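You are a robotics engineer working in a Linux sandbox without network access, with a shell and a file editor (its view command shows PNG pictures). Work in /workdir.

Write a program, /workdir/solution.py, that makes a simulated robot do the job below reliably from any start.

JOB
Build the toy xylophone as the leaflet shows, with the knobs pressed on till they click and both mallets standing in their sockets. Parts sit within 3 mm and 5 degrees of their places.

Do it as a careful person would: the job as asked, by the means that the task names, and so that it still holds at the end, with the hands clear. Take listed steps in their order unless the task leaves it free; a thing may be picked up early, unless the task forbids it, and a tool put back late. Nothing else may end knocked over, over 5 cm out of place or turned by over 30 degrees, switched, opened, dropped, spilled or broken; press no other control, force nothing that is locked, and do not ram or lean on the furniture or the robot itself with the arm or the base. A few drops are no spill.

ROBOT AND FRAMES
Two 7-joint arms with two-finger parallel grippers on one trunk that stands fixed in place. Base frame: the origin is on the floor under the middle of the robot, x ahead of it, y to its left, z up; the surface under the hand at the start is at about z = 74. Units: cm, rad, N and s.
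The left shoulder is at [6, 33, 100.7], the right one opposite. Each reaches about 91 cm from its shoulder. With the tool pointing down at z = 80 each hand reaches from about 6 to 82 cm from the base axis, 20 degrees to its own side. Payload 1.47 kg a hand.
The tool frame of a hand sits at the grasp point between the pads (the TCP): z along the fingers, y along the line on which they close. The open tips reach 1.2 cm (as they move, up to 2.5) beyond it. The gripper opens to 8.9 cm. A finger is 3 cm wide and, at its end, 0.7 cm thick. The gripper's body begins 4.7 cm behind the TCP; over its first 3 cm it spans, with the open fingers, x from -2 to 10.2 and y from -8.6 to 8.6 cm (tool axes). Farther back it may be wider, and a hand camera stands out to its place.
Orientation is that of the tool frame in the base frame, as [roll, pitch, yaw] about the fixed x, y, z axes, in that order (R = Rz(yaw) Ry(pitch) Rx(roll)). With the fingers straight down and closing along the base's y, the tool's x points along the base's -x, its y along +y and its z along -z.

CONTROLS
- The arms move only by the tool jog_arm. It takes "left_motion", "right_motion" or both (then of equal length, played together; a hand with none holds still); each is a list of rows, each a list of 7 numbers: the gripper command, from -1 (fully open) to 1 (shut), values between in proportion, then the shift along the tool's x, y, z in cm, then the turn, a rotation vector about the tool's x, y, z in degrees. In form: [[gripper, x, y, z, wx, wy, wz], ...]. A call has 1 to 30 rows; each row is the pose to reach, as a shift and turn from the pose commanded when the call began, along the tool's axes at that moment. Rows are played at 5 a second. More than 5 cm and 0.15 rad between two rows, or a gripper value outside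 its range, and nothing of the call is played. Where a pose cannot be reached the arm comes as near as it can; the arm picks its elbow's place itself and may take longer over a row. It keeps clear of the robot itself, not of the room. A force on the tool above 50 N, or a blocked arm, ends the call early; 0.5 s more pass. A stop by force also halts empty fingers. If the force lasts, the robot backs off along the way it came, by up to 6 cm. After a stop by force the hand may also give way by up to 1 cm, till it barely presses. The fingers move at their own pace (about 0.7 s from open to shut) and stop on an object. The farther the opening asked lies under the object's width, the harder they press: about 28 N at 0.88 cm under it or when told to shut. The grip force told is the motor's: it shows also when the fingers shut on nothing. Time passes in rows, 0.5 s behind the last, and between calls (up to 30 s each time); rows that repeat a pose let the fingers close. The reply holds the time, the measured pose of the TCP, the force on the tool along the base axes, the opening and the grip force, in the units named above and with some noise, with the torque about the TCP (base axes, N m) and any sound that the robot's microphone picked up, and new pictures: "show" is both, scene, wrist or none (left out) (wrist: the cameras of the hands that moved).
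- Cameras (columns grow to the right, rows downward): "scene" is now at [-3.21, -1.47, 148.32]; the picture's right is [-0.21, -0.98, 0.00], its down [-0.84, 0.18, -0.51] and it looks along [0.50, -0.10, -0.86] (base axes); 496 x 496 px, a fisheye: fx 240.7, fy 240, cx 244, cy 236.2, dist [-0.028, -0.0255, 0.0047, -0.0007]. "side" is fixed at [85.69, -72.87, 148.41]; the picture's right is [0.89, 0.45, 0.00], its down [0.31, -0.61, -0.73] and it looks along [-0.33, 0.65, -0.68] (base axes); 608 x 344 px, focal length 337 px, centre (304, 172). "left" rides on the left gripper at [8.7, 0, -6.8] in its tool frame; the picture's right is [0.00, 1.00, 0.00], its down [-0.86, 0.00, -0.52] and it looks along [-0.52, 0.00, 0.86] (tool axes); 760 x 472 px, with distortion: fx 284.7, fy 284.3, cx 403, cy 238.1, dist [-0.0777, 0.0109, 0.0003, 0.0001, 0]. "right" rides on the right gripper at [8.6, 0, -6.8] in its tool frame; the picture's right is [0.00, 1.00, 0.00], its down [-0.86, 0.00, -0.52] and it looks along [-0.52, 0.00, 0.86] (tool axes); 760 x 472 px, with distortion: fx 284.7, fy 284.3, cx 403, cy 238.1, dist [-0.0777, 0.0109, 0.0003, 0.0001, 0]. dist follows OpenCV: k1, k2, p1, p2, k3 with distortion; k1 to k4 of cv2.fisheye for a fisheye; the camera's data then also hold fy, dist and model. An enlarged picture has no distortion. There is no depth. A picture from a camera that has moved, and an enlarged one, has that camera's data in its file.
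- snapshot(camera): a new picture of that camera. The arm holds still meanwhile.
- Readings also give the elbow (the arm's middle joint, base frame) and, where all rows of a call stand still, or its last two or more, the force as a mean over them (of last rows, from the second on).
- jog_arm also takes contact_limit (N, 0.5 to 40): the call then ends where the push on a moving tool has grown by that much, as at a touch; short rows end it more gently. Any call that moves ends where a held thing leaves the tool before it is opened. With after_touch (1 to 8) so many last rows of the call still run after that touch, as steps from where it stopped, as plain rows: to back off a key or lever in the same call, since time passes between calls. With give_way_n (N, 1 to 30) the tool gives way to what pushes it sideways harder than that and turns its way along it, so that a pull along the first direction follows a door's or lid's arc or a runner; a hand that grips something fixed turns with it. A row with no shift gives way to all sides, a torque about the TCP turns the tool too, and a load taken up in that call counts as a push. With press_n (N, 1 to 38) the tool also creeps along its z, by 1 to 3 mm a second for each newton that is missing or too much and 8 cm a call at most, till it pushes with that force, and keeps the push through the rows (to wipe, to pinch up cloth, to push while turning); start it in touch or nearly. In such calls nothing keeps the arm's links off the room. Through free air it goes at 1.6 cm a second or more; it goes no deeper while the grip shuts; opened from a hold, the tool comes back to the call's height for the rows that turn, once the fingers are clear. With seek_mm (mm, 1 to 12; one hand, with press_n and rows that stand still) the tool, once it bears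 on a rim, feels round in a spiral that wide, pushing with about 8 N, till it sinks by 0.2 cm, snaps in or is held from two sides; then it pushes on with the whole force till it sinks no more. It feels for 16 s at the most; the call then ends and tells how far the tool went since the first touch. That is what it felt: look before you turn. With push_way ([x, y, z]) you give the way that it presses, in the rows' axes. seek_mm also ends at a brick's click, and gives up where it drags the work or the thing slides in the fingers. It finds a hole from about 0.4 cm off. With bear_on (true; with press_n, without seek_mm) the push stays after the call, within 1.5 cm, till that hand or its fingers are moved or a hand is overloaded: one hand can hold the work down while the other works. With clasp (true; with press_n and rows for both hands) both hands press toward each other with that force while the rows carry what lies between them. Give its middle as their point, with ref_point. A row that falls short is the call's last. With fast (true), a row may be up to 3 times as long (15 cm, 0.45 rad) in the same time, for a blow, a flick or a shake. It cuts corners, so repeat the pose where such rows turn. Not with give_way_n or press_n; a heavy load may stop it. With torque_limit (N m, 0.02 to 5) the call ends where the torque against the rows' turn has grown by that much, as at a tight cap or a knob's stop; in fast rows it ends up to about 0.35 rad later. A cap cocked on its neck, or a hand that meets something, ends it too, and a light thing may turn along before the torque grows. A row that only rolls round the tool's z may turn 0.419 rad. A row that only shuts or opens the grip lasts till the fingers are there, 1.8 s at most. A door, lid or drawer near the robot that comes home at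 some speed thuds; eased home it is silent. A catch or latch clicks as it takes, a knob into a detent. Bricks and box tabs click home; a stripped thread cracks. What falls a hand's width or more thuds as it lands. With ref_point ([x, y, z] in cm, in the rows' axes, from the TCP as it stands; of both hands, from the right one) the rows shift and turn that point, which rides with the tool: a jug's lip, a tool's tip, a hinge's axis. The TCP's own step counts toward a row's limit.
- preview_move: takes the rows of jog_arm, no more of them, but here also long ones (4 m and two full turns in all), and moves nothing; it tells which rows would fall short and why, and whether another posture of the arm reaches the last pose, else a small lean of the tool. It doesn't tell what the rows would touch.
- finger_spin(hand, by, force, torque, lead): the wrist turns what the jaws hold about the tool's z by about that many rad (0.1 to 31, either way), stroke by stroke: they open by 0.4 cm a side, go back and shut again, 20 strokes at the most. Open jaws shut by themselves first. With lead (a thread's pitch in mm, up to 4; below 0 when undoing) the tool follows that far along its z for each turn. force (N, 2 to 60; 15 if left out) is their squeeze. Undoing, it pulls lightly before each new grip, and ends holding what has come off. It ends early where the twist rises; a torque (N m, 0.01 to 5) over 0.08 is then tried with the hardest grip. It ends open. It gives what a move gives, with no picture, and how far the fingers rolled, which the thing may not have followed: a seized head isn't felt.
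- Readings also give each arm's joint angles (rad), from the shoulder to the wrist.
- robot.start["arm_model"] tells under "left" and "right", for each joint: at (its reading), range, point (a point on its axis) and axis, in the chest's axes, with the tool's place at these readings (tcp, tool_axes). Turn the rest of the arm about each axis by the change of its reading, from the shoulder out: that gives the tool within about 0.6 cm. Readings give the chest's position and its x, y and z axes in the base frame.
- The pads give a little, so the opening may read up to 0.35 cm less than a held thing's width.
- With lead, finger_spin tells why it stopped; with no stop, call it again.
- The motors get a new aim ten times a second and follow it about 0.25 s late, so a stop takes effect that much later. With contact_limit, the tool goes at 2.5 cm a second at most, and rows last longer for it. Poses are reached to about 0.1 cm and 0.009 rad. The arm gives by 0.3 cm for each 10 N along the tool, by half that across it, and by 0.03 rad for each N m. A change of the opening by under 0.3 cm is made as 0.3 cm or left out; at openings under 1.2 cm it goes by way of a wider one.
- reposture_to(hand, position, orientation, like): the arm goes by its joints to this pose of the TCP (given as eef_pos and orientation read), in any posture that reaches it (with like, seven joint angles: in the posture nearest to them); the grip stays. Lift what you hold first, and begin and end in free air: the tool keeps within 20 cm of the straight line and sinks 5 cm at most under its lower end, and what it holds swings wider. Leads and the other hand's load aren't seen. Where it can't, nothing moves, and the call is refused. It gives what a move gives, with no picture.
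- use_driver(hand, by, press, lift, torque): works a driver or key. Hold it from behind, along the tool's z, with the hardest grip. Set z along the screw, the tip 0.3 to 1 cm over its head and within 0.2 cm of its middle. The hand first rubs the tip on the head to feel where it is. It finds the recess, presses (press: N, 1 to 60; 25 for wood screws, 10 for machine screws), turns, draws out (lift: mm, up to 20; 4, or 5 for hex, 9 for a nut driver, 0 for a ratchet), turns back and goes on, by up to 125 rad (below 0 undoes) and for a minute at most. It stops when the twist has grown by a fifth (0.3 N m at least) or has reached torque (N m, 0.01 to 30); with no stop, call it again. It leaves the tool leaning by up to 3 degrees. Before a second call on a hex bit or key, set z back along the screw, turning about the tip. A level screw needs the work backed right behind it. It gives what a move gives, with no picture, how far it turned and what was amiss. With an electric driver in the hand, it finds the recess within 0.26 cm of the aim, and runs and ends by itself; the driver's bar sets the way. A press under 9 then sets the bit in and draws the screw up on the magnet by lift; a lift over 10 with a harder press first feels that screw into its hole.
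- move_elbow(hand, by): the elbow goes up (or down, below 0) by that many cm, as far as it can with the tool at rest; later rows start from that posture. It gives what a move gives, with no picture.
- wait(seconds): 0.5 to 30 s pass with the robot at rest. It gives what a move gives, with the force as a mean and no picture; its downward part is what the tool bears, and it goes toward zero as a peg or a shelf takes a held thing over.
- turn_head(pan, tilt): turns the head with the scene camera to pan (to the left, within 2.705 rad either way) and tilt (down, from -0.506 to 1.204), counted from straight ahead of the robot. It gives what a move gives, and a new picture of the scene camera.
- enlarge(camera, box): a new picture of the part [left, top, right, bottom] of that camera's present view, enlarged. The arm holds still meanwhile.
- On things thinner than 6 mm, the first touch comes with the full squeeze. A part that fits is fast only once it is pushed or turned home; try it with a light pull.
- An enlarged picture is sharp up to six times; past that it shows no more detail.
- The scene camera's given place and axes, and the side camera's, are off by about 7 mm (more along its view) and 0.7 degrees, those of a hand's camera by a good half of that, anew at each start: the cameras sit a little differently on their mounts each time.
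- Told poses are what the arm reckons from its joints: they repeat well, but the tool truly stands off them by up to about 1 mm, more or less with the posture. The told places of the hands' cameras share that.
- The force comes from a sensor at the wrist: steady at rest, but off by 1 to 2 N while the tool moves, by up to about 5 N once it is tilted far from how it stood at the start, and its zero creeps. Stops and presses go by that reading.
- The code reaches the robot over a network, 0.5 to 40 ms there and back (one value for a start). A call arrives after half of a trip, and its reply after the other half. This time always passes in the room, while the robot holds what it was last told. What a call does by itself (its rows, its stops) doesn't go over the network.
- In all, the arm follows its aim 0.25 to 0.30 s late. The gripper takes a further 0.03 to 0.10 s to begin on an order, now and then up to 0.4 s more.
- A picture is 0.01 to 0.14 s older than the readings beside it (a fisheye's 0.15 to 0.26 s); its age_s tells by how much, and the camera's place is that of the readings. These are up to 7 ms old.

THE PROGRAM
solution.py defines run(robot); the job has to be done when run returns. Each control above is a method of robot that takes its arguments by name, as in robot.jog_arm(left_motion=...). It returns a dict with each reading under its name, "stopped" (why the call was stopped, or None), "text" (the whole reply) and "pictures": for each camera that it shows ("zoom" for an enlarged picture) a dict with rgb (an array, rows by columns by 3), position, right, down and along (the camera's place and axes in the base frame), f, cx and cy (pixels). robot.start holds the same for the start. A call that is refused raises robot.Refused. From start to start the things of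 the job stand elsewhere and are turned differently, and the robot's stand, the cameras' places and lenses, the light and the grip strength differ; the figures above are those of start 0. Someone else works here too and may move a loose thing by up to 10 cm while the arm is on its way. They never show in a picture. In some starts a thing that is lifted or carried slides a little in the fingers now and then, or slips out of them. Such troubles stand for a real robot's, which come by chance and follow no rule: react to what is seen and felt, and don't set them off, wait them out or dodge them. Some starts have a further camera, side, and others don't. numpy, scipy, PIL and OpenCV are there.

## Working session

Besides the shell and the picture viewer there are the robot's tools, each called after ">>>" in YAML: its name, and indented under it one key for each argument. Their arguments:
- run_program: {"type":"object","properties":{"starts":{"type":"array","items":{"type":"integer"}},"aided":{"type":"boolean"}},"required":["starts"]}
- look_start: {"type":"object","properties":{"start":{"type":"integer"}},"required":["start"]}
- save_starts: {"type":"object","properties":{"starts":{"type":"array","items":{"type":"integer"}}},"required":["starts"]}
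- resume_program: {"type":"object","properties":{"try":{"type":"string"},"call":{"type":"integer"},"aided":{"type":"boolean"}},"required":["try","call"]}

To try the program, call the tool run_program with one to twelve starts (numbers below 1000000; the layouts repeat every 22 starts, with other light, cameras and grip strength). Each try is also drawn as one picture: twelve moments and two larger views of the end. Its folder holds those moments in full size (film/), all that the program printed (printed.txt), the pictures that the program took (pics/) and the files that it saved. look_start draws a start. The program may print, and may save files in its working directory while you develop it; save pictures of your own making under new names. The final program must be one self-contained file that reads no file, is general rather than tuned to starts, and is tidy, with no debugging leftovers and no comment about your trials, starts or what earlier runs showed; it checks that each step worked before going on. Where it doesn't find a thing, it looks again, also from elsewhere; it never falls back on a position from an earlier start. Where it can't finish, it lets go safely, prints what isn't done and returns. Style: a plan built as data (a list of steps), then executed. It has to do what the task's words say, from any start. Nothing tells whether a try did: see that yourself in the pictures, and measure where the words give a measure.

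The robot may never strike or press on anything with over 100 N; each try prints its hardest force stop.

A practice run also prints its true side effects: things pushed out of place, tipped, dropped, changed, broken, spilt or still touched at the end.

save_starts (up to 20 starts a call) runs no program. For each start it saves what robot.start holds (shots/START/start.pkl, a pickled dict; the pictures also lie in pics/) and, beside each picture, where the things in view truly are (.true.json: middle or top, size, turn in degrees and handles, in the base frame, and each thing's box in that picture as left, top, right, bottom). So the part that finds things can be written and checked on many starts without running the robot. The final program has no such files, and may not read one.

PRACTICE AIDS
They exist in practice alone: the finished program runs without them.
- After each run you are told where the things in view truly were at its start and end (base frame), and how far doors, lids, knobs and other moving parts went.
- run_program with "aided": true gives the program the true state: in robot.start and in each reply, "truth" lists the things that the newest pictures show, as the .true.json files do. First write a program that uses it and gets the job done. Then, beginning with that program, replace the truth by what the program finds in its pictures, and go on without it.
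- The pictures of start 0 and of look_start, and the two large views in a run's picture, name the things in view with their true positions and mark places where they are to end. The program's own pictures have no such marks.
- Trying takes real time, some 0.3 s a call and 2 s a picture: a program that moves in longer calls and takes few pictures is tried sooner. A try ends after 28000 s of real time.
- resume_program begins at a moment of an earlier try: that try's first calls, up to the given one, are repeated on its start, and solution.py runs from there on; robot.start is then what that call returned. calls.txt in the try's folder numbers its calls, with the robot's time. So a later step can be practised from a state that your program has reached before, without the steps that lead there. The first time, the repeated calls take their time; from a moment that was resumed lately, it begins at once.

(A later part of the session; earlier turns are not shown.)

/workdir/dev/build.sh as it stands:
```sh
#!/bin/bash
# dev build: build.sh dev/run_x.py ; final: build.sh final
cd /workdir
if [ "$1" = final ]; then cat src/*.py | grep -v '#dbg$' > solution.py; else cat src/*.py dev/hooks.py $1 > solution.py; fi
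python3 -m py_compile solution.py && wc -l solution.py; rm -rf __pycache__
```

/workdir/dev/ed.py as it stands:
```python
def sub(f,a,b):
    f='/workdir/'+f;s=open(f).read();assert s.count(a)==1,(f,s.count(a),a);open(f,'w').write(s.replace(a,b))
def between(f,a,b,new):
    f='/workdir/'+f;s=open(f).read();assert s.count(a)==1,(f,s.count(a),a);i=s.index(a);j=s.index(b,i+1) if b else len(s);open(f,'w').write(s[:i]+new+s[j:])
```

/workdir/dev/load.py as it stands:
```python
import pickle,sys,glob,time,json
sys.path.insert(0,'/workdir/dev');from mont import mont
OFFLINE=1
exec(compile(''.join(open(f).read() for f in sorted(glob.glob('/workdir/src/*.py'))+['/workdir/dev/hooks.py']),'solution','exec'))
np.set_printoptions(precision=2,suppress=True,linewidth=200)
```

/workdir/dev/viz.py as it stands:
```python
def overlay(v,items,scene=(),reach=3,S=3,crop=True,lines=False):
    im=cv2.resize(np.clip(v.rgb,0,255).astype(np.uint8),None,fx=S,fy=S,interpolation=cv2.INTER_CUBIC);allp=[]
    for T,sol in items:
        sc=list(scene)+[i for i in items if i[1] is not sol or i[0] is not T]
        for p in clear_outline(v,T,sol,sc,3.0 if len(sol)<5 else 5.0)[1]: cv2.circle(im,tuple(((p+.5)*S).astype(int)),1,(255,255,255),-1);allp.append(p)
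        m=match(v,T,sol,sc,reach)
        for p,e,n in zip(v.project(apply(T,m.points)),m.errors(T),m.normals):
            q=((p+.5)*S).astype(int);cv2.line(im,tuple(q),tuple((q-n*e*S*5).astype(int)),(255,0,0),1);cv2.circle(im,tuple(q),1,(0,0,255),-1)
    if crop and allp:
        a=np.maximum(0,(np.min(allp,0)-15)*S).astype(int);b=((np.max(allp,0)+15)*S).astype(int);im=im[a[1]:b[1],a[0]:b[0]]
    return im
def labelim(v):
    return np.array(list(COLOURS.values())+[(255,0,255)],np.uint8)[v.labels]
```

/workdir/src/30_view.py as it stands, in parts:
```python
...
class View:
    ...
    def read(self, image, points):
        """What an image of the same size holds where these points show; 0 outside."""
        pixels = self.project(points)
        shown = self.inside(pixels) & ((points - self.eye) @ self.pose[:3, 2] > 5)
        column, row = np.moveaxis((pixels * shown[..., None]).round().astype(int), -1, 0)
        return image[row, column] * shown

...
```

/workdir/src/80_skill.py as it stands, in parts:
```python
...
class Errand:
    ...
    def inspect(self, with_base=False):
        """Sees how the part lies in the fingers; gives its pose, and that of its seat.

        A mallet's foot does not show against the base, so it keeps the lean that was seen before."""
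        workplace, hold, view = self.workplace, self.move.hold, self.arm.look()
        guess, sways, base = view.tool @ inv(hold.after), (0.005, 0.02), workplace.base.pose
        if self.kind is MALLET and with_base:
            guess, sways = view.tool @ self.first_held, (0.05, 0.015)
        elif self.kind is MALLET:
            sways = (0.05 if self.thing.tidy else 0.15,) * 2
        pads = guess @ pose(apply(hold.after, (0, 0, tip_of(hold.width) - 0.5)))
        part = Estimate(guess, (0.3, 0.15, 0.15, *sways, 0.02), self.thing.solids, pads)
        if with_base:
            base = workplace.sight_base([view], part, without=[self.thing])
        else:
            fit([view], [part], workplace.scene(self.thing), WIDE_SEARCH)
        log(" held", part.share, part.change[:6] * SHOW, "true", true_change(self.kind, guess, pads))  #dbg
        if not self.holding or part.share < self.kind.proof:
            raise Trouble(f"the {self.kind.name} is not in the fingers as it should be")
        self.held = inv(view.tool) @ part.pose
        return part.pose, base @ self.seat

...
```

>>> run_program:
  starts: [3,14,5,9,17,20]
  aided: true

```text
start 3: the program ran to its end; ended at 475 s after 213 calls; force stops 0; side effects: none; picture: runs/028_start3/film.png
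truly, at the start (base frame, cm): xylophone base middle [57.7, 10.3, 77.2], turned -83.0 degrees; brown rail middle [69.7, 23.0, 75.5], turned -89.0 degrees; brown rail middle [70.7, -7.7, 75.5], turned -91.0 degrees; red bar middle [52.8, 33.6, 74.5], turned -90.0 degrees; orange bar middle [45.7, -28.3, 74.5], turned -76.0 degrees; yellow bar middle [73.6, 56.4, 74.5], turned -91.0 degrees; green bar middle [83.7, 37.3, 74.5], turned -141.0 degrees; teal bar middle [36.7, -34.9, 74.5], turned 89.0 degrees; blue bar middle [40.4, -9.2, 74.5], turned -59.0 degrees; purple bar middle [52.6, 41.3, 74.5], turned 80.0 degrees; pink bar middle [74.7, -39.3, 74.5], turned -138.0 degrees; white keeper strip middle [73.5, 24.0, 74.5], turned -92.0 degrees; white keeper strip middle [74.9, -5.4, 74.5], turned -85.0 degrees; mallet middle [67.6, -27.6, 82.0], turned 78.0 degrees; mallet middle [73.1, -28.7, 82.0], turned 78.0 degrees; black knob middle [67.6, 40.2, 74.8], turned 31.0 degrees
truly, at the end (base frame, cm): xylophone base middle [57.7, 10.3, 77.2], turned -83.0 degrees; brown rail middle [69.7, 23.0, 75.5], turned -89.0 degrees; brown rail middle [70.7, -7.7, 75.5], turned -91.0 degrees; red bar middle [52.8, 33.6, 74.5], turned -90.0 degrees; orange bar middle [45.8, -28.5, 74.5], turned -78.0 degrees; yellow bar middle [73.6, 56.4, 74.5], turned -91.0 degrees; green bar middle [83.7, 37.3, 74.5], turned -141.0 degrees; teal bar middle [36.7, -34.9, 74.5], turned 89.0 degrees; blue bar middle [40.4, -9.2, 74.5], turned -59.0 degrees; purple bar middle [52.6, 41.3, 74.5], turned 80.0 degrees; pink bar middle [74.7, -39.3, 74.5], turned -138.0 degrees; white keeper strip middle [73.5, 24.0, 74.5], turned -92.0 degrees; white keeper strip middle [74.9, -5.4,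 74.5], turned -85.0 degrees; mallet middle [57.5, -4.8, 83.1], turned -18.0 degrees; mallet middle [61.4, -4.0, 83.1], turned 135.0 degrees; black knob middle [67.6, 40.2, 74.8], turned 31.0 degrees
Setback: dropped on purpose.
Setback: dropped on purpose.
The xylophone is built.

start 14: the program ran to its end; ended at 339 s after 154 calls; force stops 0; side effects: none; picture: runs/028_start14/film.png
truly, at the start (base frame, cm): xylophone base middle [53.8, -4.1, 77.2], turned -92.0 degrees; brown rail middle [67.0, 11.0, 75.5], turned -89.0 degrees; brown rail middle [65.8, -18.6, 75.5], turned -94.0 degrees; red bar middle [53.8, 24.4, 74.5], turned -84.0 degrees; orange bar middle [41.0, -32.6, 74.5], turned -13.0 degrees; yellow bar middle [52.9, 40.5, 74.5], turned 179.0 degrees; green bar middle [46.5, 16.6, 74.5], turned -86.0 degrees; teal bar middle [79.8, -46.1, 74.5], turned 55.0 degrees; blue bar middle [56.3, -24.6, 74.5], turned -100.0 degrees; purple bar middle [66.1, 42.4, 74.5], turned -68.0 degrees; pink bar middle [54.9, -33.8, 74.5], turned -80.0 degrees; white keeper strip middle [72.8, 16.2, 74.5], turned -93.0 degrees; white keeper strip middle [70.7, -19.5, 74.5], turned -94.0 degrees; mallet middle [60.9, -42.9, 82.0], turned 107.0 degrees; mallet middle [66.2, -41.2, 82.0], turned 107.0 degrees; black knob middle [65.6, 31.7, 74.8], turned -82.0 degrees
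truly, at the end (base frame, cm): xylophone base middle [53.8, -4.1, 77.2], turned -92.0 degrees; brown rail middle [67.0, 11.0, 75.5], turned -89.0 degrees; brown rail middle [65.8, -18.6, 75.5], turned -94.0 degrees; red bar middle [53.8, 24.4, 74.5], turned -84.0 degrees; orange bar middle [41.0, -32.6, 74.5], turned -13.0 degrees; yellow bar middle [52.9, 40.5, 74.5], turned 179.0 degrees; green bar middle [46.5, 16.6, 74.5], turned -86.0 degrees; teal bar middle [79.8, -46.1, 74.5], turned 55.0 degrees; blue bar middle [56.3, -24.6, 74.5], turned -100.0 degrees; purple bar middle [66.1, 42.4, 74.5], turned -68.0 degrees; pink bar middle [54.9, -33.8, 74.5], turned -80.0 degrees; white keeper strip middle [72.8, 16.2, 74.5], turned -93.0 degrees; white keeper strip middle [70.7, -19.5, 74.5], turned -94.0 degrees; mallet middle [55.5, -18.9, 83.1], turned 141.0 degrees; mallet middle [51.1, -18.5, 83.1], turned 137.0 degrees; black knob middle [65.6, 31.7, 74.8], turned -82.0 degrees
Setback: dropped on purpose.
Setback: dropped on purpose.
The xylophone is built.

start 5: the program ran to its end; ended at 352 s after 163 calls; force stops 0; side effects: none; picture: runs/028_start5/film.png
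truly, at the start (base frame, cm): xylophone base middle [46.2, 1.0, 77.2], turned -33.0 degrees; brown rail middle [70.4, 18.7, 75.5], turned -92.0 degrees; brown rail middle [69.4, -15.5, 75.5], turned -90.0 degrees; red bar middle [56.6, 29.9, 74.5], turned -87.0 degrees; orange bar middle [83.5, -32.9, 74.5], turned 46.0 degrees; yellow bar middle [50.4, 39.3, 74.5], turned -97.0 degrees; green bar middle [55.1, 21.2, 74.5], turned -107.0 degrees; teal bar middle [40.8, -26.6, 74.5], turned 38.0 degrees; blue bar middle [56.6, -18.2, 74.5], turned -89.0 degrees; purple bar middle [49.3, 48.3, 74.5], turned 75.0 degrees; pink bar middle [58.2, -29.6, 74.5], turned 115.0 degrees; white keeper strip middle [76.4, 22.1, 74.5], turned -91.0 degrees; white keeper strip middle [74.3, -10.5, 74.5], turned -90.0 degrees; mallet middle [59.2, -37.4, 82.0], turned 66.0 degrees; mallet middle [64.4, -39.7, 82.0], turned 66.0 degrees; black knob middle [85.8, 38.4, 74.8], turned 138.0 degrees
truly, at the end (base frame, cm): xylophone base middle [46.2, 1.0, 77.2], turned -33.0 degrees; brown rail middle [70.4, 18.7, 75.5], turned -92.0 degrees; brown rail middle [69.4, -15.5, 75.5], turned -90.0 degrees; red bar middle [56.6, 29.9, 74.5], turned -87.0 degrees; orange bar middle [83.5, -32.9, 74.5], turned 46.0 degrees; yellow bar middle [50.4, 39.3, 74.5], turned -97.0 degrees; green bar middle [55.1, 21.2, 74.5], turned -107.0 degrees; teal bar middle [40.8, -26.6, 74.5], turned 38.0 degrees; blue bar middle [56.6, -18.2, 74.5], turned -89.0 degrees; purple bar middle [49.3, 48.3, 74.5], turned 75.0 degrees; pink bar middle [58.2, -29.6, 74.5], turned 115.0 degrees; white keeper strip middle [76.4, 22.1, 74.5], turned -91.0 degrees; white keeper strip middle [74.3, -10.5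, 74.5], turned -90.0 degrees; mallet middle [57.6, -8.6, 83.1], turned 104.0 degrees; mallet middle [59.6, -5.4, 83.1], turned -175.0 degrees; black knob middle [85.8, 38.4, 74.8], turned 138.0 degrees
Setback: dropped on purpose.
Setback: dropped on purpose.
The xylophone is built.

start 9: the program ran to its end; ended at 374 s after 171 calls; force stops 0; side effects: none; picture: runs/028_start9/film.png
truly, at the start (base frame, cm): xylophone base middle [48.3, -3.1, 77.2], turned -74.0 degrees; brown rail middle [68.1, 14.5, 75.5], turned -88.0 degrees; brown rail middle [67.2, -22.5, 75.5], turned -90.0 degrees; red bar middle [56.1, 23.2, 74.5], turned -85.0 degrees; orange bar middle [53.0, -32.4, 74.5], turned -52.0 degrees; yellow bar middle [45.6, 35.3, 74.5], turned -34.0 degrees; green bar middle [55.4, 17.9, 74.5], turned -92.0 degrees; teal bar middle [62.3, -47.7, 74.5], turned 91.0 degrees; blue bar middle [56.5, -24.0, 74.5], turned -90.0 degrees; purple bar middle [58.0, 49.6, 74.5], turned -34.0 degrees; pink bar middle [63.1, -1.3, 74.5], turned -10.0 degrees; white keeper strip middle [72.8, 12.8, 74.5], turned -95.0 degrees; white keeper strip middle [90.0, -32.4, 74.5], turned -78.0 degrees; mallet middle [68.4, -40.7, 82.0], turned 89.0 degrees; mallet middle [74.0, -40.8, 82.0], turned 89.0 degrees; black knob middle [82.0, 29.3, 74.8], turned 136.0 degrees
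truly, at the end (base frame, cm): xylophone base middle [48.3, -3.1, 77.2], turned -74.0 degrees; brown rail middle [68.1, 14.5, 75.5], turned -88.0 degrees; brown rail middle [67.2, -22.5, 75.5], turned -90.0 degrees; red bar middle [56.1, 23.2, 74.5], turned -85.0 degrees; orange bar middle [53.0, -32.4, 74.5], turned -52.0 degrees; yellow bar middle [45.6, 35.3, 74.5], turned -34.0 degrees; green bar middle [55.4, 17.9, 74.5], turned -92.0 degrees; teal bar middle [62.3, -47.7, 74.5], turned 91.0 degrees; blue bar middle [56.5, -24.0, 74.5], turned -90.0 degrees; purple bar middle [58.0, 49.6, 74.5], turned -34.0 degrees; pink bar middle [63.1, -1.3, 74.5], turned -10.0 degrees; white keeper strip middle [72.8, 12.8, 74.5], turned -95.0 degrees; white keeper strip middle [90.0, -32.4, 74.5], turned -78.0 degrees; mallet middle [54.4, -16.8, 83.1], turned 120.0 degrees; mallet middle [50.2, -17.8, 83.1], turned 67.0 degrees; black knob middle [82.0, 29.3, 74.8], turned 136.0 degrees
Setback: dropped on purpose.
Setback: dropped on purpose.
The xylophone is built.

start 17: the program ran to its end; ended at 1003 s after 429 calls; force stops 0; side effects: none; picture: runs/028_start17/film.png
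truly, at the start (base frame, cm): xylophone base middle [50.3, -3.0, 77.2], turned -83.0 degrees; brown rail middle [70.2, 14.1, 75.5], turned -87.0 degrees; brown rail middle [68.4, -20.9, 75.5], turned -91.0 degrees; red bar middle [56.5, 23.7, 74.5], turned -91.0 degrees; orange bar middle [50.9, -35.8, 74.5], turned -105.0 degrees; yellow bar middle [47.0, 33.5, 74.5], turned 15.0 degrees; green bar middle [45.2, 18.5, 74.5], turned -83.0 degrees; teal bar middle [47.5, -45.8, 74.5], turned -68.0 degrees; blue bar middle [51.9, -25.5, 74.5], turned 88.0 degrees; purple bar middle [60.1, 33.0, 74.5], turned -138.0 degrees; pink bar middle [79.6, -38.9, 74.5], turned -26.0 degrees; white keeper strip middle [74.5, 14.0, 74.5], turned -91.0 degrees; white keeper strip middle [73.1, -16.4, 74.5], turned -85.0 degrees; mallet middle [64.3, -42.9, 82.0], turned 104.0 degrees; mallet middle [69.8, -41.6, 82.0], turned 104.0 degrees; black knob middle [72.9, 39.0, 74.8], turned -176.0 degrees
truly, at the end (base frame, cm): xylophone base middle [50.3, -3.0, 77.2], turned -83.0 degrees; brown rail middle [70.2, 14.1, 75.5], turned -87.0 degrees; brown rail middle [68.4, -20.9, 75.5], turned -91.0 degrees; red bar middle [56.5, 23.7, 74.5], turned -91.0 degrees; orange bar middle [50.9, -35.8, 74.5], turned -105.0 degrees; yellow bar middle [47.0, 33.5, 74.5], turned 15.0 degrees; green bar middle [45.2, 18.5, 74.5], turned -83.0 degrees; teal bar middle [47.5, -45.8, 74.5], turned -68.0 degrees; blue bar middle [51.9, -25.5, 74.5], turned 88.0 degrees; purple bar middle [60.1, 33.0, 74.5], turned -138.0 degrees; pink bar middle [79.6, -38.9, 74.5], turned -26.0 degrees; white keeper strip middle [74.5, 14.0, 74.5], turned -91.0 degrees; white keeper strip middle [73.1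, -16.4, 74.5], turned -85.0 degrees; mallet middle [54.1, -17.3, 83.1], turned -5.0 degrees; mallet middle [51.1, -3.1, 76.3], turned 8.0 degrees; black knob middle [72.9, 39.0, 74.8], turned -176.0 degrees
Setback: dropped on purpose.
Setback: no mallet was found within reach.
Setback: no mallet was found within reach.
Setback: no mallet was found within reach.
Setback: no mallet was found within reach.
Setback: no mallet was found within reach.
Setback: no mallet was found within reach.
Setback: no mallet was found within reach.
Setback: no mallet was found within reach.
Setback: no mallet was found within reach.
Setback: no mallet was found within reach.
Setback: no mallet was found within reach.
Setback: no mallet was found within reach.
Setback: no mallet was found within reach.
Setback: no mallet was found within reach.
Setback: no mallet was found within reach.
Not done: no mallet could be fitted; still to be fitted: mallet.

start 20: the program ran to its end; ended at 455 s after 198 calls; force stops 0; side effects: none; picture: runs/028_start20/film.png
truly, at the start (base frame, cm): xylophone base middle [46.2, -8.0, 77.2], turned -59.0 degrees; brown rail middle [67.9, 14.0, 75.5], turned -95.0 degrees; brown rail middle [65.8, -15.2, 75.5], turned -79.0 degrees; red bar middle [35.1, 18.8, 74.5], turned 153.0 degrees; orange bar middle [51.4, -40.2, 74.5], turned -87.0 degrees; yellow bar middle [62.3, 42.7, 74.5], turned -142.0 degrees; green bar middle [49.3, 26.0, 74.5], turned -59.0 degrees; teal bar middle [47.8, -50.8, 74.5], turned 97.0 degrees; blue bar middle [62.4, -46.4, 74.5], turned 175.0 degrees; purple bar middle [90.7, 19.7, 74.5], turned 27.0 degrees; pink bar middle [55.7, -33.9, 74.5], turned 111.0 degrees; white keeper strip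 middle [74.0, 10.7, 74.5], turned -88.0 degrees; white keeper strip middle [73.7, -27.5, 74.5], turned -95.0 degrees; mallet middle [68.2, -49.9, 82.0], turned 107.0 degrees; mallet middle [73.6, -48.2, 82.0], turned 107.0 degrees; black knob middle [49.0, 34.3, 74.8], turned 16.0 degrees
truly, at the end (base frame, cm): xylophone base middle [46.2, -8.0, 77.2], turned -59.0 degrees; brown rail middle [67.9, 14.0, 75.5], turned -95.0 degrees; brown rail middle [65.8, -15.2, 75.5], turned -79.0 degrees; red bar middle [35.1, 18.8, 74.5], turned 153.0 degrees; orange bar middle [51.4, -40.2, 74.5], turned -87.0 degrees; yellow bar middle [62.3, 42.7, 74.5], turned -142.0 degrees; green bar middle [49.3, 26.0, 74.5], turned -59.0 degrees; teal bar middle [47.8, -50.8, 74.5], turned 97.0 degrees; blue bar middle [62.4, -46.4, 74.5], turned 175.0 degrees; purple bar middle [90.7, 19.7, 74.5], turned 27.0 degrees; pink bar middle [55.7, -33.9, 74.5], turned 111.0 degrees; white keeper strip middle [74.0, 10.7, 74.5], turned -88.0 degrees; white keeper strip middle [73.7, -27.5, 74.5], turned -95.0 degrees; mallet middle [51.8, -21.6, 83.1], turned -150.0 degrees; mallet middle [55.6, -19.8, 83.1], turned 44.0 degrees; green satin spool middle [53.0, -59.2, 77.6], turned -166.0 degrees
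Setback: dropped on purpose.
Setback: no mallet was found within reach.
Setback: dropped on purpose.
The xylophone is built.
```

```bash
cd /workdir && cut -c1-260 runs/028_start17/log.txt | sed -n 1,70p; cat dev/t27.py; cat dev/world.py
```

```text
[41|c17|s7] mount left [ 0.12 -0.07 -0.44 -0.05  0.04  0.01] [50.3  -3.01 74.  ] -82.65 0.99
[82|c34|s15] mount right [ 0.71 -0.23 -0.43  0.02  0.12  0.02] [50.21 -2.98 74.  ] -82.49 0.99
[89|c36|s15] stock [] base 0.97 []
[89|c36|s15] MOVE mallet r c1 p0 o-0 70,-42 >54,-17
[100|c39|s16]  at pick 0.9 [ 0.04  0.04 -0.01 -0.05 -0.07  0.62] [0.23 0.19] wide 0.9
[105|c42|s16]  gap 2.16 [-0.2  0.3  0.5] off [-0.02  0.02  0.06] None
[107|c44|s17]  held 0.87 [-0.02 -0.04 -0.09 -0.1  -0.02  0.02] true [ 0.11 -0.05 -0.01] t0
[107|c44|s17] DROP mallet 10 16 [ 58.39 -23.95  99.15]
[111|c46|s17]   ! right  ['heard: thud'] [-0.3 -0.3 -0.3]
[112|c47|s17]   ! right  ['heard: thud'] [-0.4  0.1  0.2]
[113|c48|s17] TROUBLE dropped on purpose
[159|c72|s27] stock ['mallet'] base 0.96 []
[159|c72|s27]  leads 0.14@[ 78. -18.  80.] 0.05@[ 54. -18.  83.] 0.04@[ 52. -60.  82.] 0.02@[ 50. -18.  83.] 0.02@[ 70. -42.  82.] 0.00@[ 52. -10.  82.] -0.19@[ 54. -63.  75.] -2.35@[81. -5. 75.]
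[159|c72|s27] MOVE mallet r c1 p0 o-0 64,-43 >54,-17
[178|c75|s28]  at pick 0.79 [ 0.01  0.15 -0.    0.13  0.23  0.24] [0.16 0.24] wide 0.79
[183|c78|s28]  gap 2.16 [-0.5 -0.3  0. ] off [ 0.01 -0.01 -0.01] None
[185|c80|s29]  held 0.73 [-0.03 -0.06  0.01 -0.29 -0.09 -0.02] true [ 0.15 -0.1   0.03] t0
[190|c82|s30]   base 0.95 [-0.06  0.02  0.04] 0.05
[190|c82|s30]  held 0.91 [-0.05  0.    0.03  0.04  0.01 -0.04] true [0.15 0.09 0.1 ] t0
[190|c82|s30]    misfit 0.11 height 5.62
[193|c84|s31]   base 0.95 [0.02 0.   0.05] 0.05
[193|c84|s31]  held 0.9 [-0.05  0.    0.03 -0.08 -0.01 -0.02] true [0.13 0.13 0.14] t0
[193|c84|s31]    misfit 0.1 height 3.28
[198|c86|s31]  lower -0.13
[201|c89|s32]   base 0.95 [-0.03 -0.03  0.03] 0.05
[201|c89|s32]  seated 0.89 0.02 0.16 tilt 0.41 true [54.1, -17.3, 83.1] t0 y-5.0
[206|c91|s32] TROUBLE no mallet was found within reach
[248|c113|s42] stock ['mallet'] base 0.96 []
[248|c113|s42]  leads 0.09@[81. -5. 82.] 0.09@[ 79. -19.  79.] 0.05@[ 81. -10.  82.] 0.03@[ 52. -59.  79.] 0.02@[ 50. -18.  83.] 0.00@[ 52. -10.  82.] 0.00@[ 80. -22.  75.] -0.18@[ 54. -63.  82.]
[248|c113|s42] TROUBLE no mallet was found within reach
[301|c135|s52] stock ['mallet'] base 0.96 []
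[301|c135|s52]  leads 0.38@[79. -2. 78.] 0.10@[85.  4. 82.] 0.09@[ 77. -20.  83.] 0.01@[ 50. -18.  83.] -0.18@[ 52. -62.  76.] -0.55@[80.  6. 80.] -0.89@[ 51. -12.  75.] -4.01@[81. -5. 75.]
[332|c145|s56]  study [79.23 -1.92 78.31] merit 0.29 [79.76 -0.97 77.6 ] tilt 86.5 yaw 82.41 tidy False -
[332|c145|s56] TROUBLE no mallet was found within reach
[376|c167|s66] stock ['mallet'] base 0.96 []
[376|c167|s66]  leads 0.23@[ 75. -16.  84.] 0.22@[77. -9. 81.] 0.06@[ 76. -16.  84.] 0.06@[ 83. -10.  82.] 0.03@[83. -6. 82.] 0.02@[ 50. -17.  83.] 0.00@[ 52. -10.  76.] -0.20@[ 53. -64.  75.]
[376|c167|s66] TROUBLE no mallet was found within reach
[432|c189|s76] stock ['mallet'] base 0.97 []
[432|c189|s76]  leads 0.04@[81. -7. 82.] 0.03@[83.  6. 82.] 0.03@[ 50. -18.  83.] 0.02@[ 80. -22.  82.] 0.02@[53. 23. 82.] 0.02@[ 52. -61.  82.] -0.18@[ 54. -63.  75.] -0.26@[80. -3. 77.]
[432|c189|s76] TROUBLE no mallet was found within reach
[487|c211|s86] stock ['mallet'] base 0.97 []
[487|c211|s86]  leads 0.06@[ 81. -10.  82.] 0.04@[82.  5. 82.] 0.03@[ 52. -59.  79.] 0.03@[ 80. -17.  82.] 0.01@[ 50. -18.  83.] 0.00@[ 52. -10.  82.] -0.19@[ 54. -63.  75.] -0.53@[80. -2. 77.]
[487|c211|s86] TROUBLE no mallet was found within reach
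[539|c233|s96] stock ['mallet'] base 0.97 []
[539|c233|s96]  leads 0.37@[79. -2. 78.] 0.12@[ 78. -15.  84.] 0.08@[ 77. -19.  83.] 0.04@[84.  4. 82.] 0.01@[ 50. -18.  83.] 0.01@[ 52. -62.  82.] -0.75@[80.  6. 80.] -0.89@[ 51. -12.  75.]
[570|c243|s100]  study [79.18 -2.33 77.98] merit 0.36 [79.53 -2.49 77.2 ] tilt 86.5 yaw -99.1 tidy False -
[570|c243|s100] TROUBLE no mallet was found within reach
[613|c265|s110] stock ['mallet'] base 0.96 []
[613|c265|s110]  leads 0.20@[ 76. -17.  84.] 0.12@[79. -4. 82.] 0.06@[78. -8. 82.] 0.05@[ 83. -10.  82.] 0.03@[ 50. -18.  83.] 0.01@[ 52. -10.  76.] -0.19@[ 54. -63.  75.] -3.98@[87.  6. 75.]
[613|c265|s110] TROUBLE no mallet was found within reach
[668|c287|s120] stock ['mallet'] base 0.97 []
[668|c287|s120]  leads 0.14@[79. -7. 82.] 0.10@[ 79. -17.  83.] 0.04@[ 50. -18.  83.] 0.03@[ 51. -62.  79.] 0.03@[89. 18. 82.] 0.03@[ 51. -63.  82.] 0.00@[ 80. -22.  75.] -0.89@[ 51. -10.  75.]
[668|c287|s120] TROUBLE no mallet was found within reach
[721|c309|s130] stock ['mallet'] base 0.96 []
[721|c309|s130]  leads 0.07@[ 81. -11.  82.] 0.04@[ 79. -22.  82.] 0.02@[ 50. -18.  83.] -0.18@[ 54. -63.  82.] -0.35@[79. -7. 81.] -0.71@[80. -1. 77.] -0.73@[ 52. -10.  76.]
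[721|c309|s130] TROUBLE no mallet was found within reach
[771|c331|s140] stock ['mallet'] base 0.96 []
[771|c331|s140]  leads 0.37@[79. -1. 78.] 0.09@[ 77. -20.  83.] 0.08@[85.  4. 82.] 0.01@[ 50. -18.  83.] -0.17@[ 51. -62.  76.] -0.89@[ 51. -12.  75.] -1.70@[80.  6. 80.] -3.99@[ 81. -16.  75.]
[802|c341|s144]  study [79.28 -1.47 78.38] merit 0.29 [79.74 -0.92 77.78] tilt 86.5 yaw 82.08 tidy False -
[802|c341|s144] TROUBLE no mallet was found within reach
[845|c363|s154] stock ['mallet'] base 0.96 []
[845|c363|s154]  leads 0.25@[77. -8. 81.] 0.17@[ 76. -16.  83.] 0.16@[80. -7. 82.] 0.13@[78. -5. 81.] 0.05@[83. -7. 82.] 0.03@[83. -5. 82.] 0.01@[ 50. -17.  83.] 0.01@[ 52. -10.  82.]
[845|c363|s154] TROUBLE no mallet was found within reach
[901|c385|s164] stock ['mallet'] base 0.97 []
[901|c385|s164]  leads 0.17@[80. -7. 82.] 0.04@[ 50. -18.  83.] 0.04@[81. -6. 82.] 0.03@[ 51. -62.  79.] 0.03@[ 51. -63.  82.] 0.00@[ 51. -10.  82.] -4.01@[83.  6. 75.]
[901|c385|s164] TROUBLE no mallet was found within reach
[952|c407|s174] stock ['mallet'] base 0.97 []
[952|c407|s174]  leads 0.10@[ 79. -18.  82.] 0.04@[82.  5. 82.] 0.03@[ 52. -60.  82.] 0.02@[ 50. -18.  83.] -0.19@[ 54. -61.  76.] -0.49@[80. -2. 77.] -0.74@[ 52. -10.  76.] -6.81@[81. -9. 76.]
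[952|c407|s174] TROUBLE no mallet was found within reach
[1003|c429|s184] stock ['mallet'] base 0.97 []
exec(open('/workdir/dev/world.py').read())
log=print
for n in sys.argv[1:]:
    R=Run(n);w=world_at(R,10**6)
    # state after the other mallet was seated
    step=PLAN[-1];m=[t for t in w.things if t.kind is MALLET]
    seat={'027_start3':0,'027_start14':0}[n]
    w.book(m[0],step.seats[seat])
    N=len(R.shots);ks=[k for k in range(N-40,N) if R.shots[k]['pic']['position'][2]>110][-10:]
    survey=[R.view(k) for k in ks];w.foreign=Clutter();w.foreign.heights*=0
    t=time.time();kind=MALLET
    starts=[(p,attitudes(nearest(survey,p),kind,w.scene(),p)) for p in suspects(survey,kind,w.scene(),*WORK_AREA)]
    leads=sorted([w.find(nearest(survey,p),kind,ps) for p,ps in starts if ps],key=lambda l:-l[0])
    print(n,[(round(m,2),apply(T,kind.bulk.centre).round(1)) for m,T in leads[:3]],time.time()-t)
    th=Thing(kind,leads[0][1],kind.solids);w.things.append(th);w.map(survey)
    t=time.time();mv=Planner(w).choose([th],w.free_seats(step),step);print(mv and (describe(mv),mv.hold.width),time.time()-t)
    if mv:
        P=Planner(w);holds=pinch_holds(kind.pinch,(-30,-45),(1.1,));seats=[T for s in w.free_seats(step) for T in kind.alike(s)]
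        mv=P.best([th],pinch_holds(SHAFT_PINCH),P.spots([th],holds,seats,step,86.5*DEG)[::7],LAY_DOWN);print('shaft',mv and describe(mv))
exec(open('/workdir/dev/load.py').read())
KINDS={k.name:k for k in (BASE,LEAFLET,HOLDER,*PARTS)}
def world(st,path=None):
    class R: start=pickle.load(open(f'/workdir/shots/{st%22}/start.pkl','rb'))
    w=Workplace(R)
    d=pickle.load(open(path or f'/workdir/dev/worlds/{st}.pkl','rb'))
    w.things=[Thing(KINDS[n],T,KINDS[n].solids) for n,T in d['things']];w.base=w.things[0]
    w.clutter.heights=d['heights'].astype(float);w.clutter_points=w.clutter.points()
    for a,m in zip(w.arms,d['mounts']): a.mount=m;a.aim=a.rest;a.joints=a.chain.posture(a.rest)
    return w
def topview(things,cl,S=4):
    im=cv2.applyColorMap(np.uint8(np.clip(cl.heights.reshape(len(cl.XS),-1)[::-1,::-1]*10,0,255)),cv2.COLORMAP_BONE);im=cv2.resize(im,None,fx=S/2,fy=S/2,interpolation=0)
    for t in things:
        for s in t.solids:
            p=apply(t.pose,s.points);p=np.c_[(80-p[:,1])*S,(110-p[:,0])*S].astype(np.int32)
            cv2.polylines(im,[cv2.convexHull(p)],True,tuple(int(min(255,c*1.3+20)) for c in COLOURS.get(s.material,(200,200,200))),1)
    return im
def views_of(d):
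    return [View(s['pic'],s['gain'],d['mounts'][s['side']=='right'],s['gap']) for s in d['shots']]
exec(open('/workdir/dev/viz.py').read())
from PIL import Image
ASSEMBLY=list(BASE.solids)
class Run:
        s.path='/workdir/runs/'+path;s.d=pickle.load(open(s.path+'/log.pkl','rb'));s.shots=s.d['shots']
        s.files=sorted((f for f in glob.glob(s.path+'/pics/*.png') if not f.split('/')[-1].startswith('000')),key=lambda f:int(f.split('/')[-1].split('_')[0]))
    def view(s,k):
        h=s.shots[k];pic=dict(h['pic']);pic['rgb']=np.array(Image.open(s.files[k]).convert('RGB'))
        return View(pic,h['gain'],h['mount'],h['gap'])
    def solids(s,f):
        if f['name']!='base': return KINDS[f['name']].solids
        out=list(BASE.solids)
        for st in PLAN:
            for T in st.seats:
                if len(out)+len(st.kind.solids)<=f['n']+0: out+=[x.moved(T) for x in st.kind.solids]
                else: return out
        return out
    def items(s,k): return [(f['pose'],s.solids(f)) for f in s.shots[k]['fits']]
    def over(s,k,**kw): return overlay(s.view(k),s.items(k),**kw)
def world_at(R,call):
    st=int(R.path.split('start')[-1])
    class B: start=pickle.load(open(f'/workdir/shots/{st%22}/start.pkl','rb'))
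    w=Workplace(B);d=R.d['marks'][max(c for c in R.d['marks'] if c<=call)]
    w.things=[Thing(KINDS[n],T,list(KINDS[n].solids)) for n,T in d['things']];w.base=w.things[0]
    w.seated=[(KINDS[n],s) for n,s in d['seated']]
    for k,s in w.seated: w.base.solids+=[x.moved(s) for x in k.solids]
    w.clutter.heights=d['heights'].astype(float);w.clutter_points=w.clutter.points()
    for a,m,q,T in zip(w.arms,d['mounts'],d['joints'],d['aims']): a.mount=m;a.aim=T;a.joints=q
    return w
```

View /workdir/runs/028_start17/film.png

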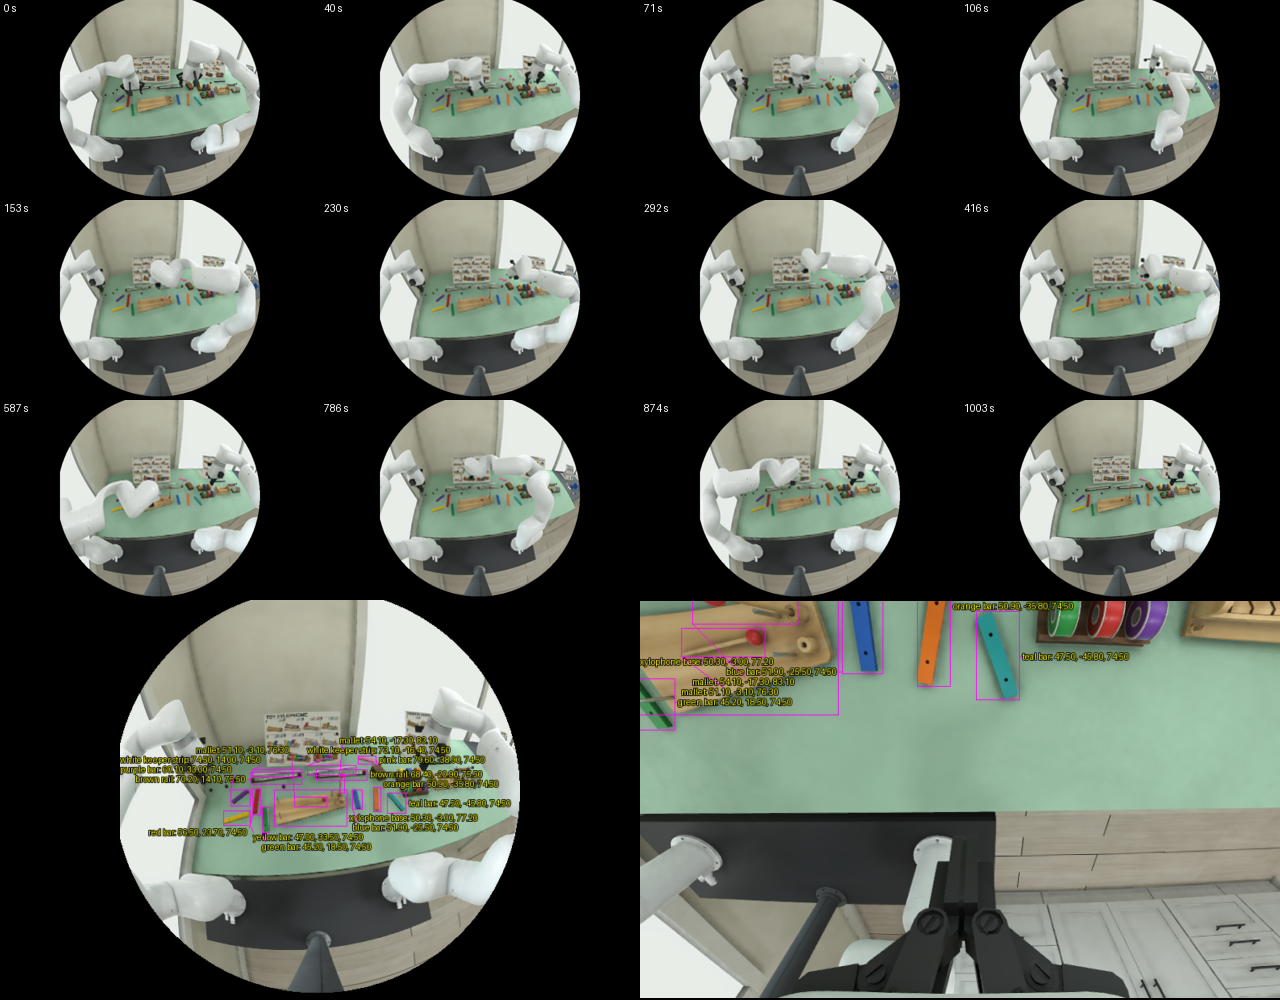

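```bash
cd /workdir && cat dev/run_drop2.py dev/run_b.py; grep -c . runs/025_start*/printed.txt; cat runs/025_start*/printed.txt | sort | uniq -c | sort -rn
```

```text
DONE = set()
_lower = Errand.lower
def lower(self, home):
    if self.kind is KEEPER and not DONE and RNG.random() < 0.6:
        DONE.add(1)
        pivot = upright(*home[:3, 3], yaw_of(home)) @ pose((8.3, 0, 0))
        bad = pivot @ spun(0.016) @ inv(pivot) @ home
        self.arm.glide(raised(bad, 2.7))
        log("MISSEAT", self.arm.feel(raised(bad, 0.2), 8, 0.2))
        return True
    return _lower(self, home)
Errand.lower = lower
DROP = {"rail": 0.35, "bar": 0.12, "keeper": 0.3, "knob": 0.25, "mallet": 0.4}
_travel = Workplace.travel
def travel(self, arm, goal, held=None, load=()):
    if held is not None and not getattr(self, "calm", 0) > NOW[0] and RNG.random() < next(p for k, p in DROP.items() if k in held.kind.name):
        solids = hand_solids(max(arm.gap, arm.opening)) + CAMERA_BODY + list(load)
        rows, _ = self.obstacles(arm, held).route(arm.chain, arm.joints, arm.aim, goal, solids)
        if rows:
            k = int(RNG.random() * len(rows) * 0.9) + 1
            log("DROP", held.kind.name, k, len(rows), rows[k - 1][:3, 3])
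            arm.play(rows[:k]); arm.opening = arm.gap + 1.0; arm.play((rows[k:] + rows[-1:] * 2)[:2]); arm.play([arm.aim] * 2); arm.grip(0.0)
            self.calm = NOW[0] + 260
            raise Trouble("dropped on purpose")
    _travel(self, arm, goal, held, load)
Workplace.travel = travel
_run = run
def run(robot):
    global RNG
    RNG = np.random.default_rng(int(robot.start["pictures"]["left"]["rgb"].sum()))
    try: _run(robot)
    except Exception as t:
        import traceback; log(traceback.format_exc()); print("CRASH", repr(t))
    finally:
        pickle.dump(dict(shots=SHOTS, marks=MARKS), open("log.pkl", "wb"))
_run = run
def run(robot):
    try: _run(robot)
    except Exception as t:
        import traceback; log(traceback.format_exc()); print("CRASH", repr(t))
    finally:
        pickle.dump(dict(shots=SHOTS, marks=MARKS), open("log.pkl", "wb"))
runs/025_start133/printed.txt:3
runs/025_start135/printed.txt:4
runs/025_start137/printed.txt:1
runs/025_start139/printed.txt:3
runs/025_start140/printed.txt:2
runs/025_start141/printed.txt:1
runs/025_start142/printed.txt:2
runs/025_start143/printed.txt:1
runs/025_start146/printed.txt:1
runs/025_start149/printed.txt:1
runs/025_start151/printed.txt:7
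runs/025_start153/printed.txt:1
     12 The xylophone is built.
      4 Setback: the fingers did not get hold of the mallet.
      3 Setback: the fingers did not get hold of the orange bar.
      2 Setback: the fingers did not get hold of the keeper strip.
      1 Setback: the pink bar is not where it was.
      1 Setback: the mallet does not go into its seat.
      1 Setback: the fingers did not get hold of the teal bar.
      1 Setback: the fingers did not get hold of the purple bar.
      1 Setback: the fingers did not get hold of the knob.
      1 Setback: the fingers did not get hold of the blue bar.
```

```bash
cd /workdir && python3 - <<'E'
exec(open('dev/ed.py').read())
sub('src/80_skill.py',"A mallet's foot does not show against the base, so it keeps the lean that was seen before.","A mallet's foot does not show against the base, so it keeps the lean seen before.")
s=open('dev/run_drop2.py').read()
s=s[s.index('DROP = {'):].replace('{"rail": 0.35, "bar": 0.12, "keeper": 0.3, "knob": 0.25, "mallet": 0.4}','{"rail": 0.15, "bar": 0.07, "keeper": 0.2, "knob": 0.15, "mallet": 0.55}')
open('dev/run_drop3.py','w').write(s)
E
dev/build.sh dev/run_drop3.py; df -h /workdir | tail -1
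```

```text
2198 solution.py
/dev/vda        252G  2.8G   79G   4% /
```

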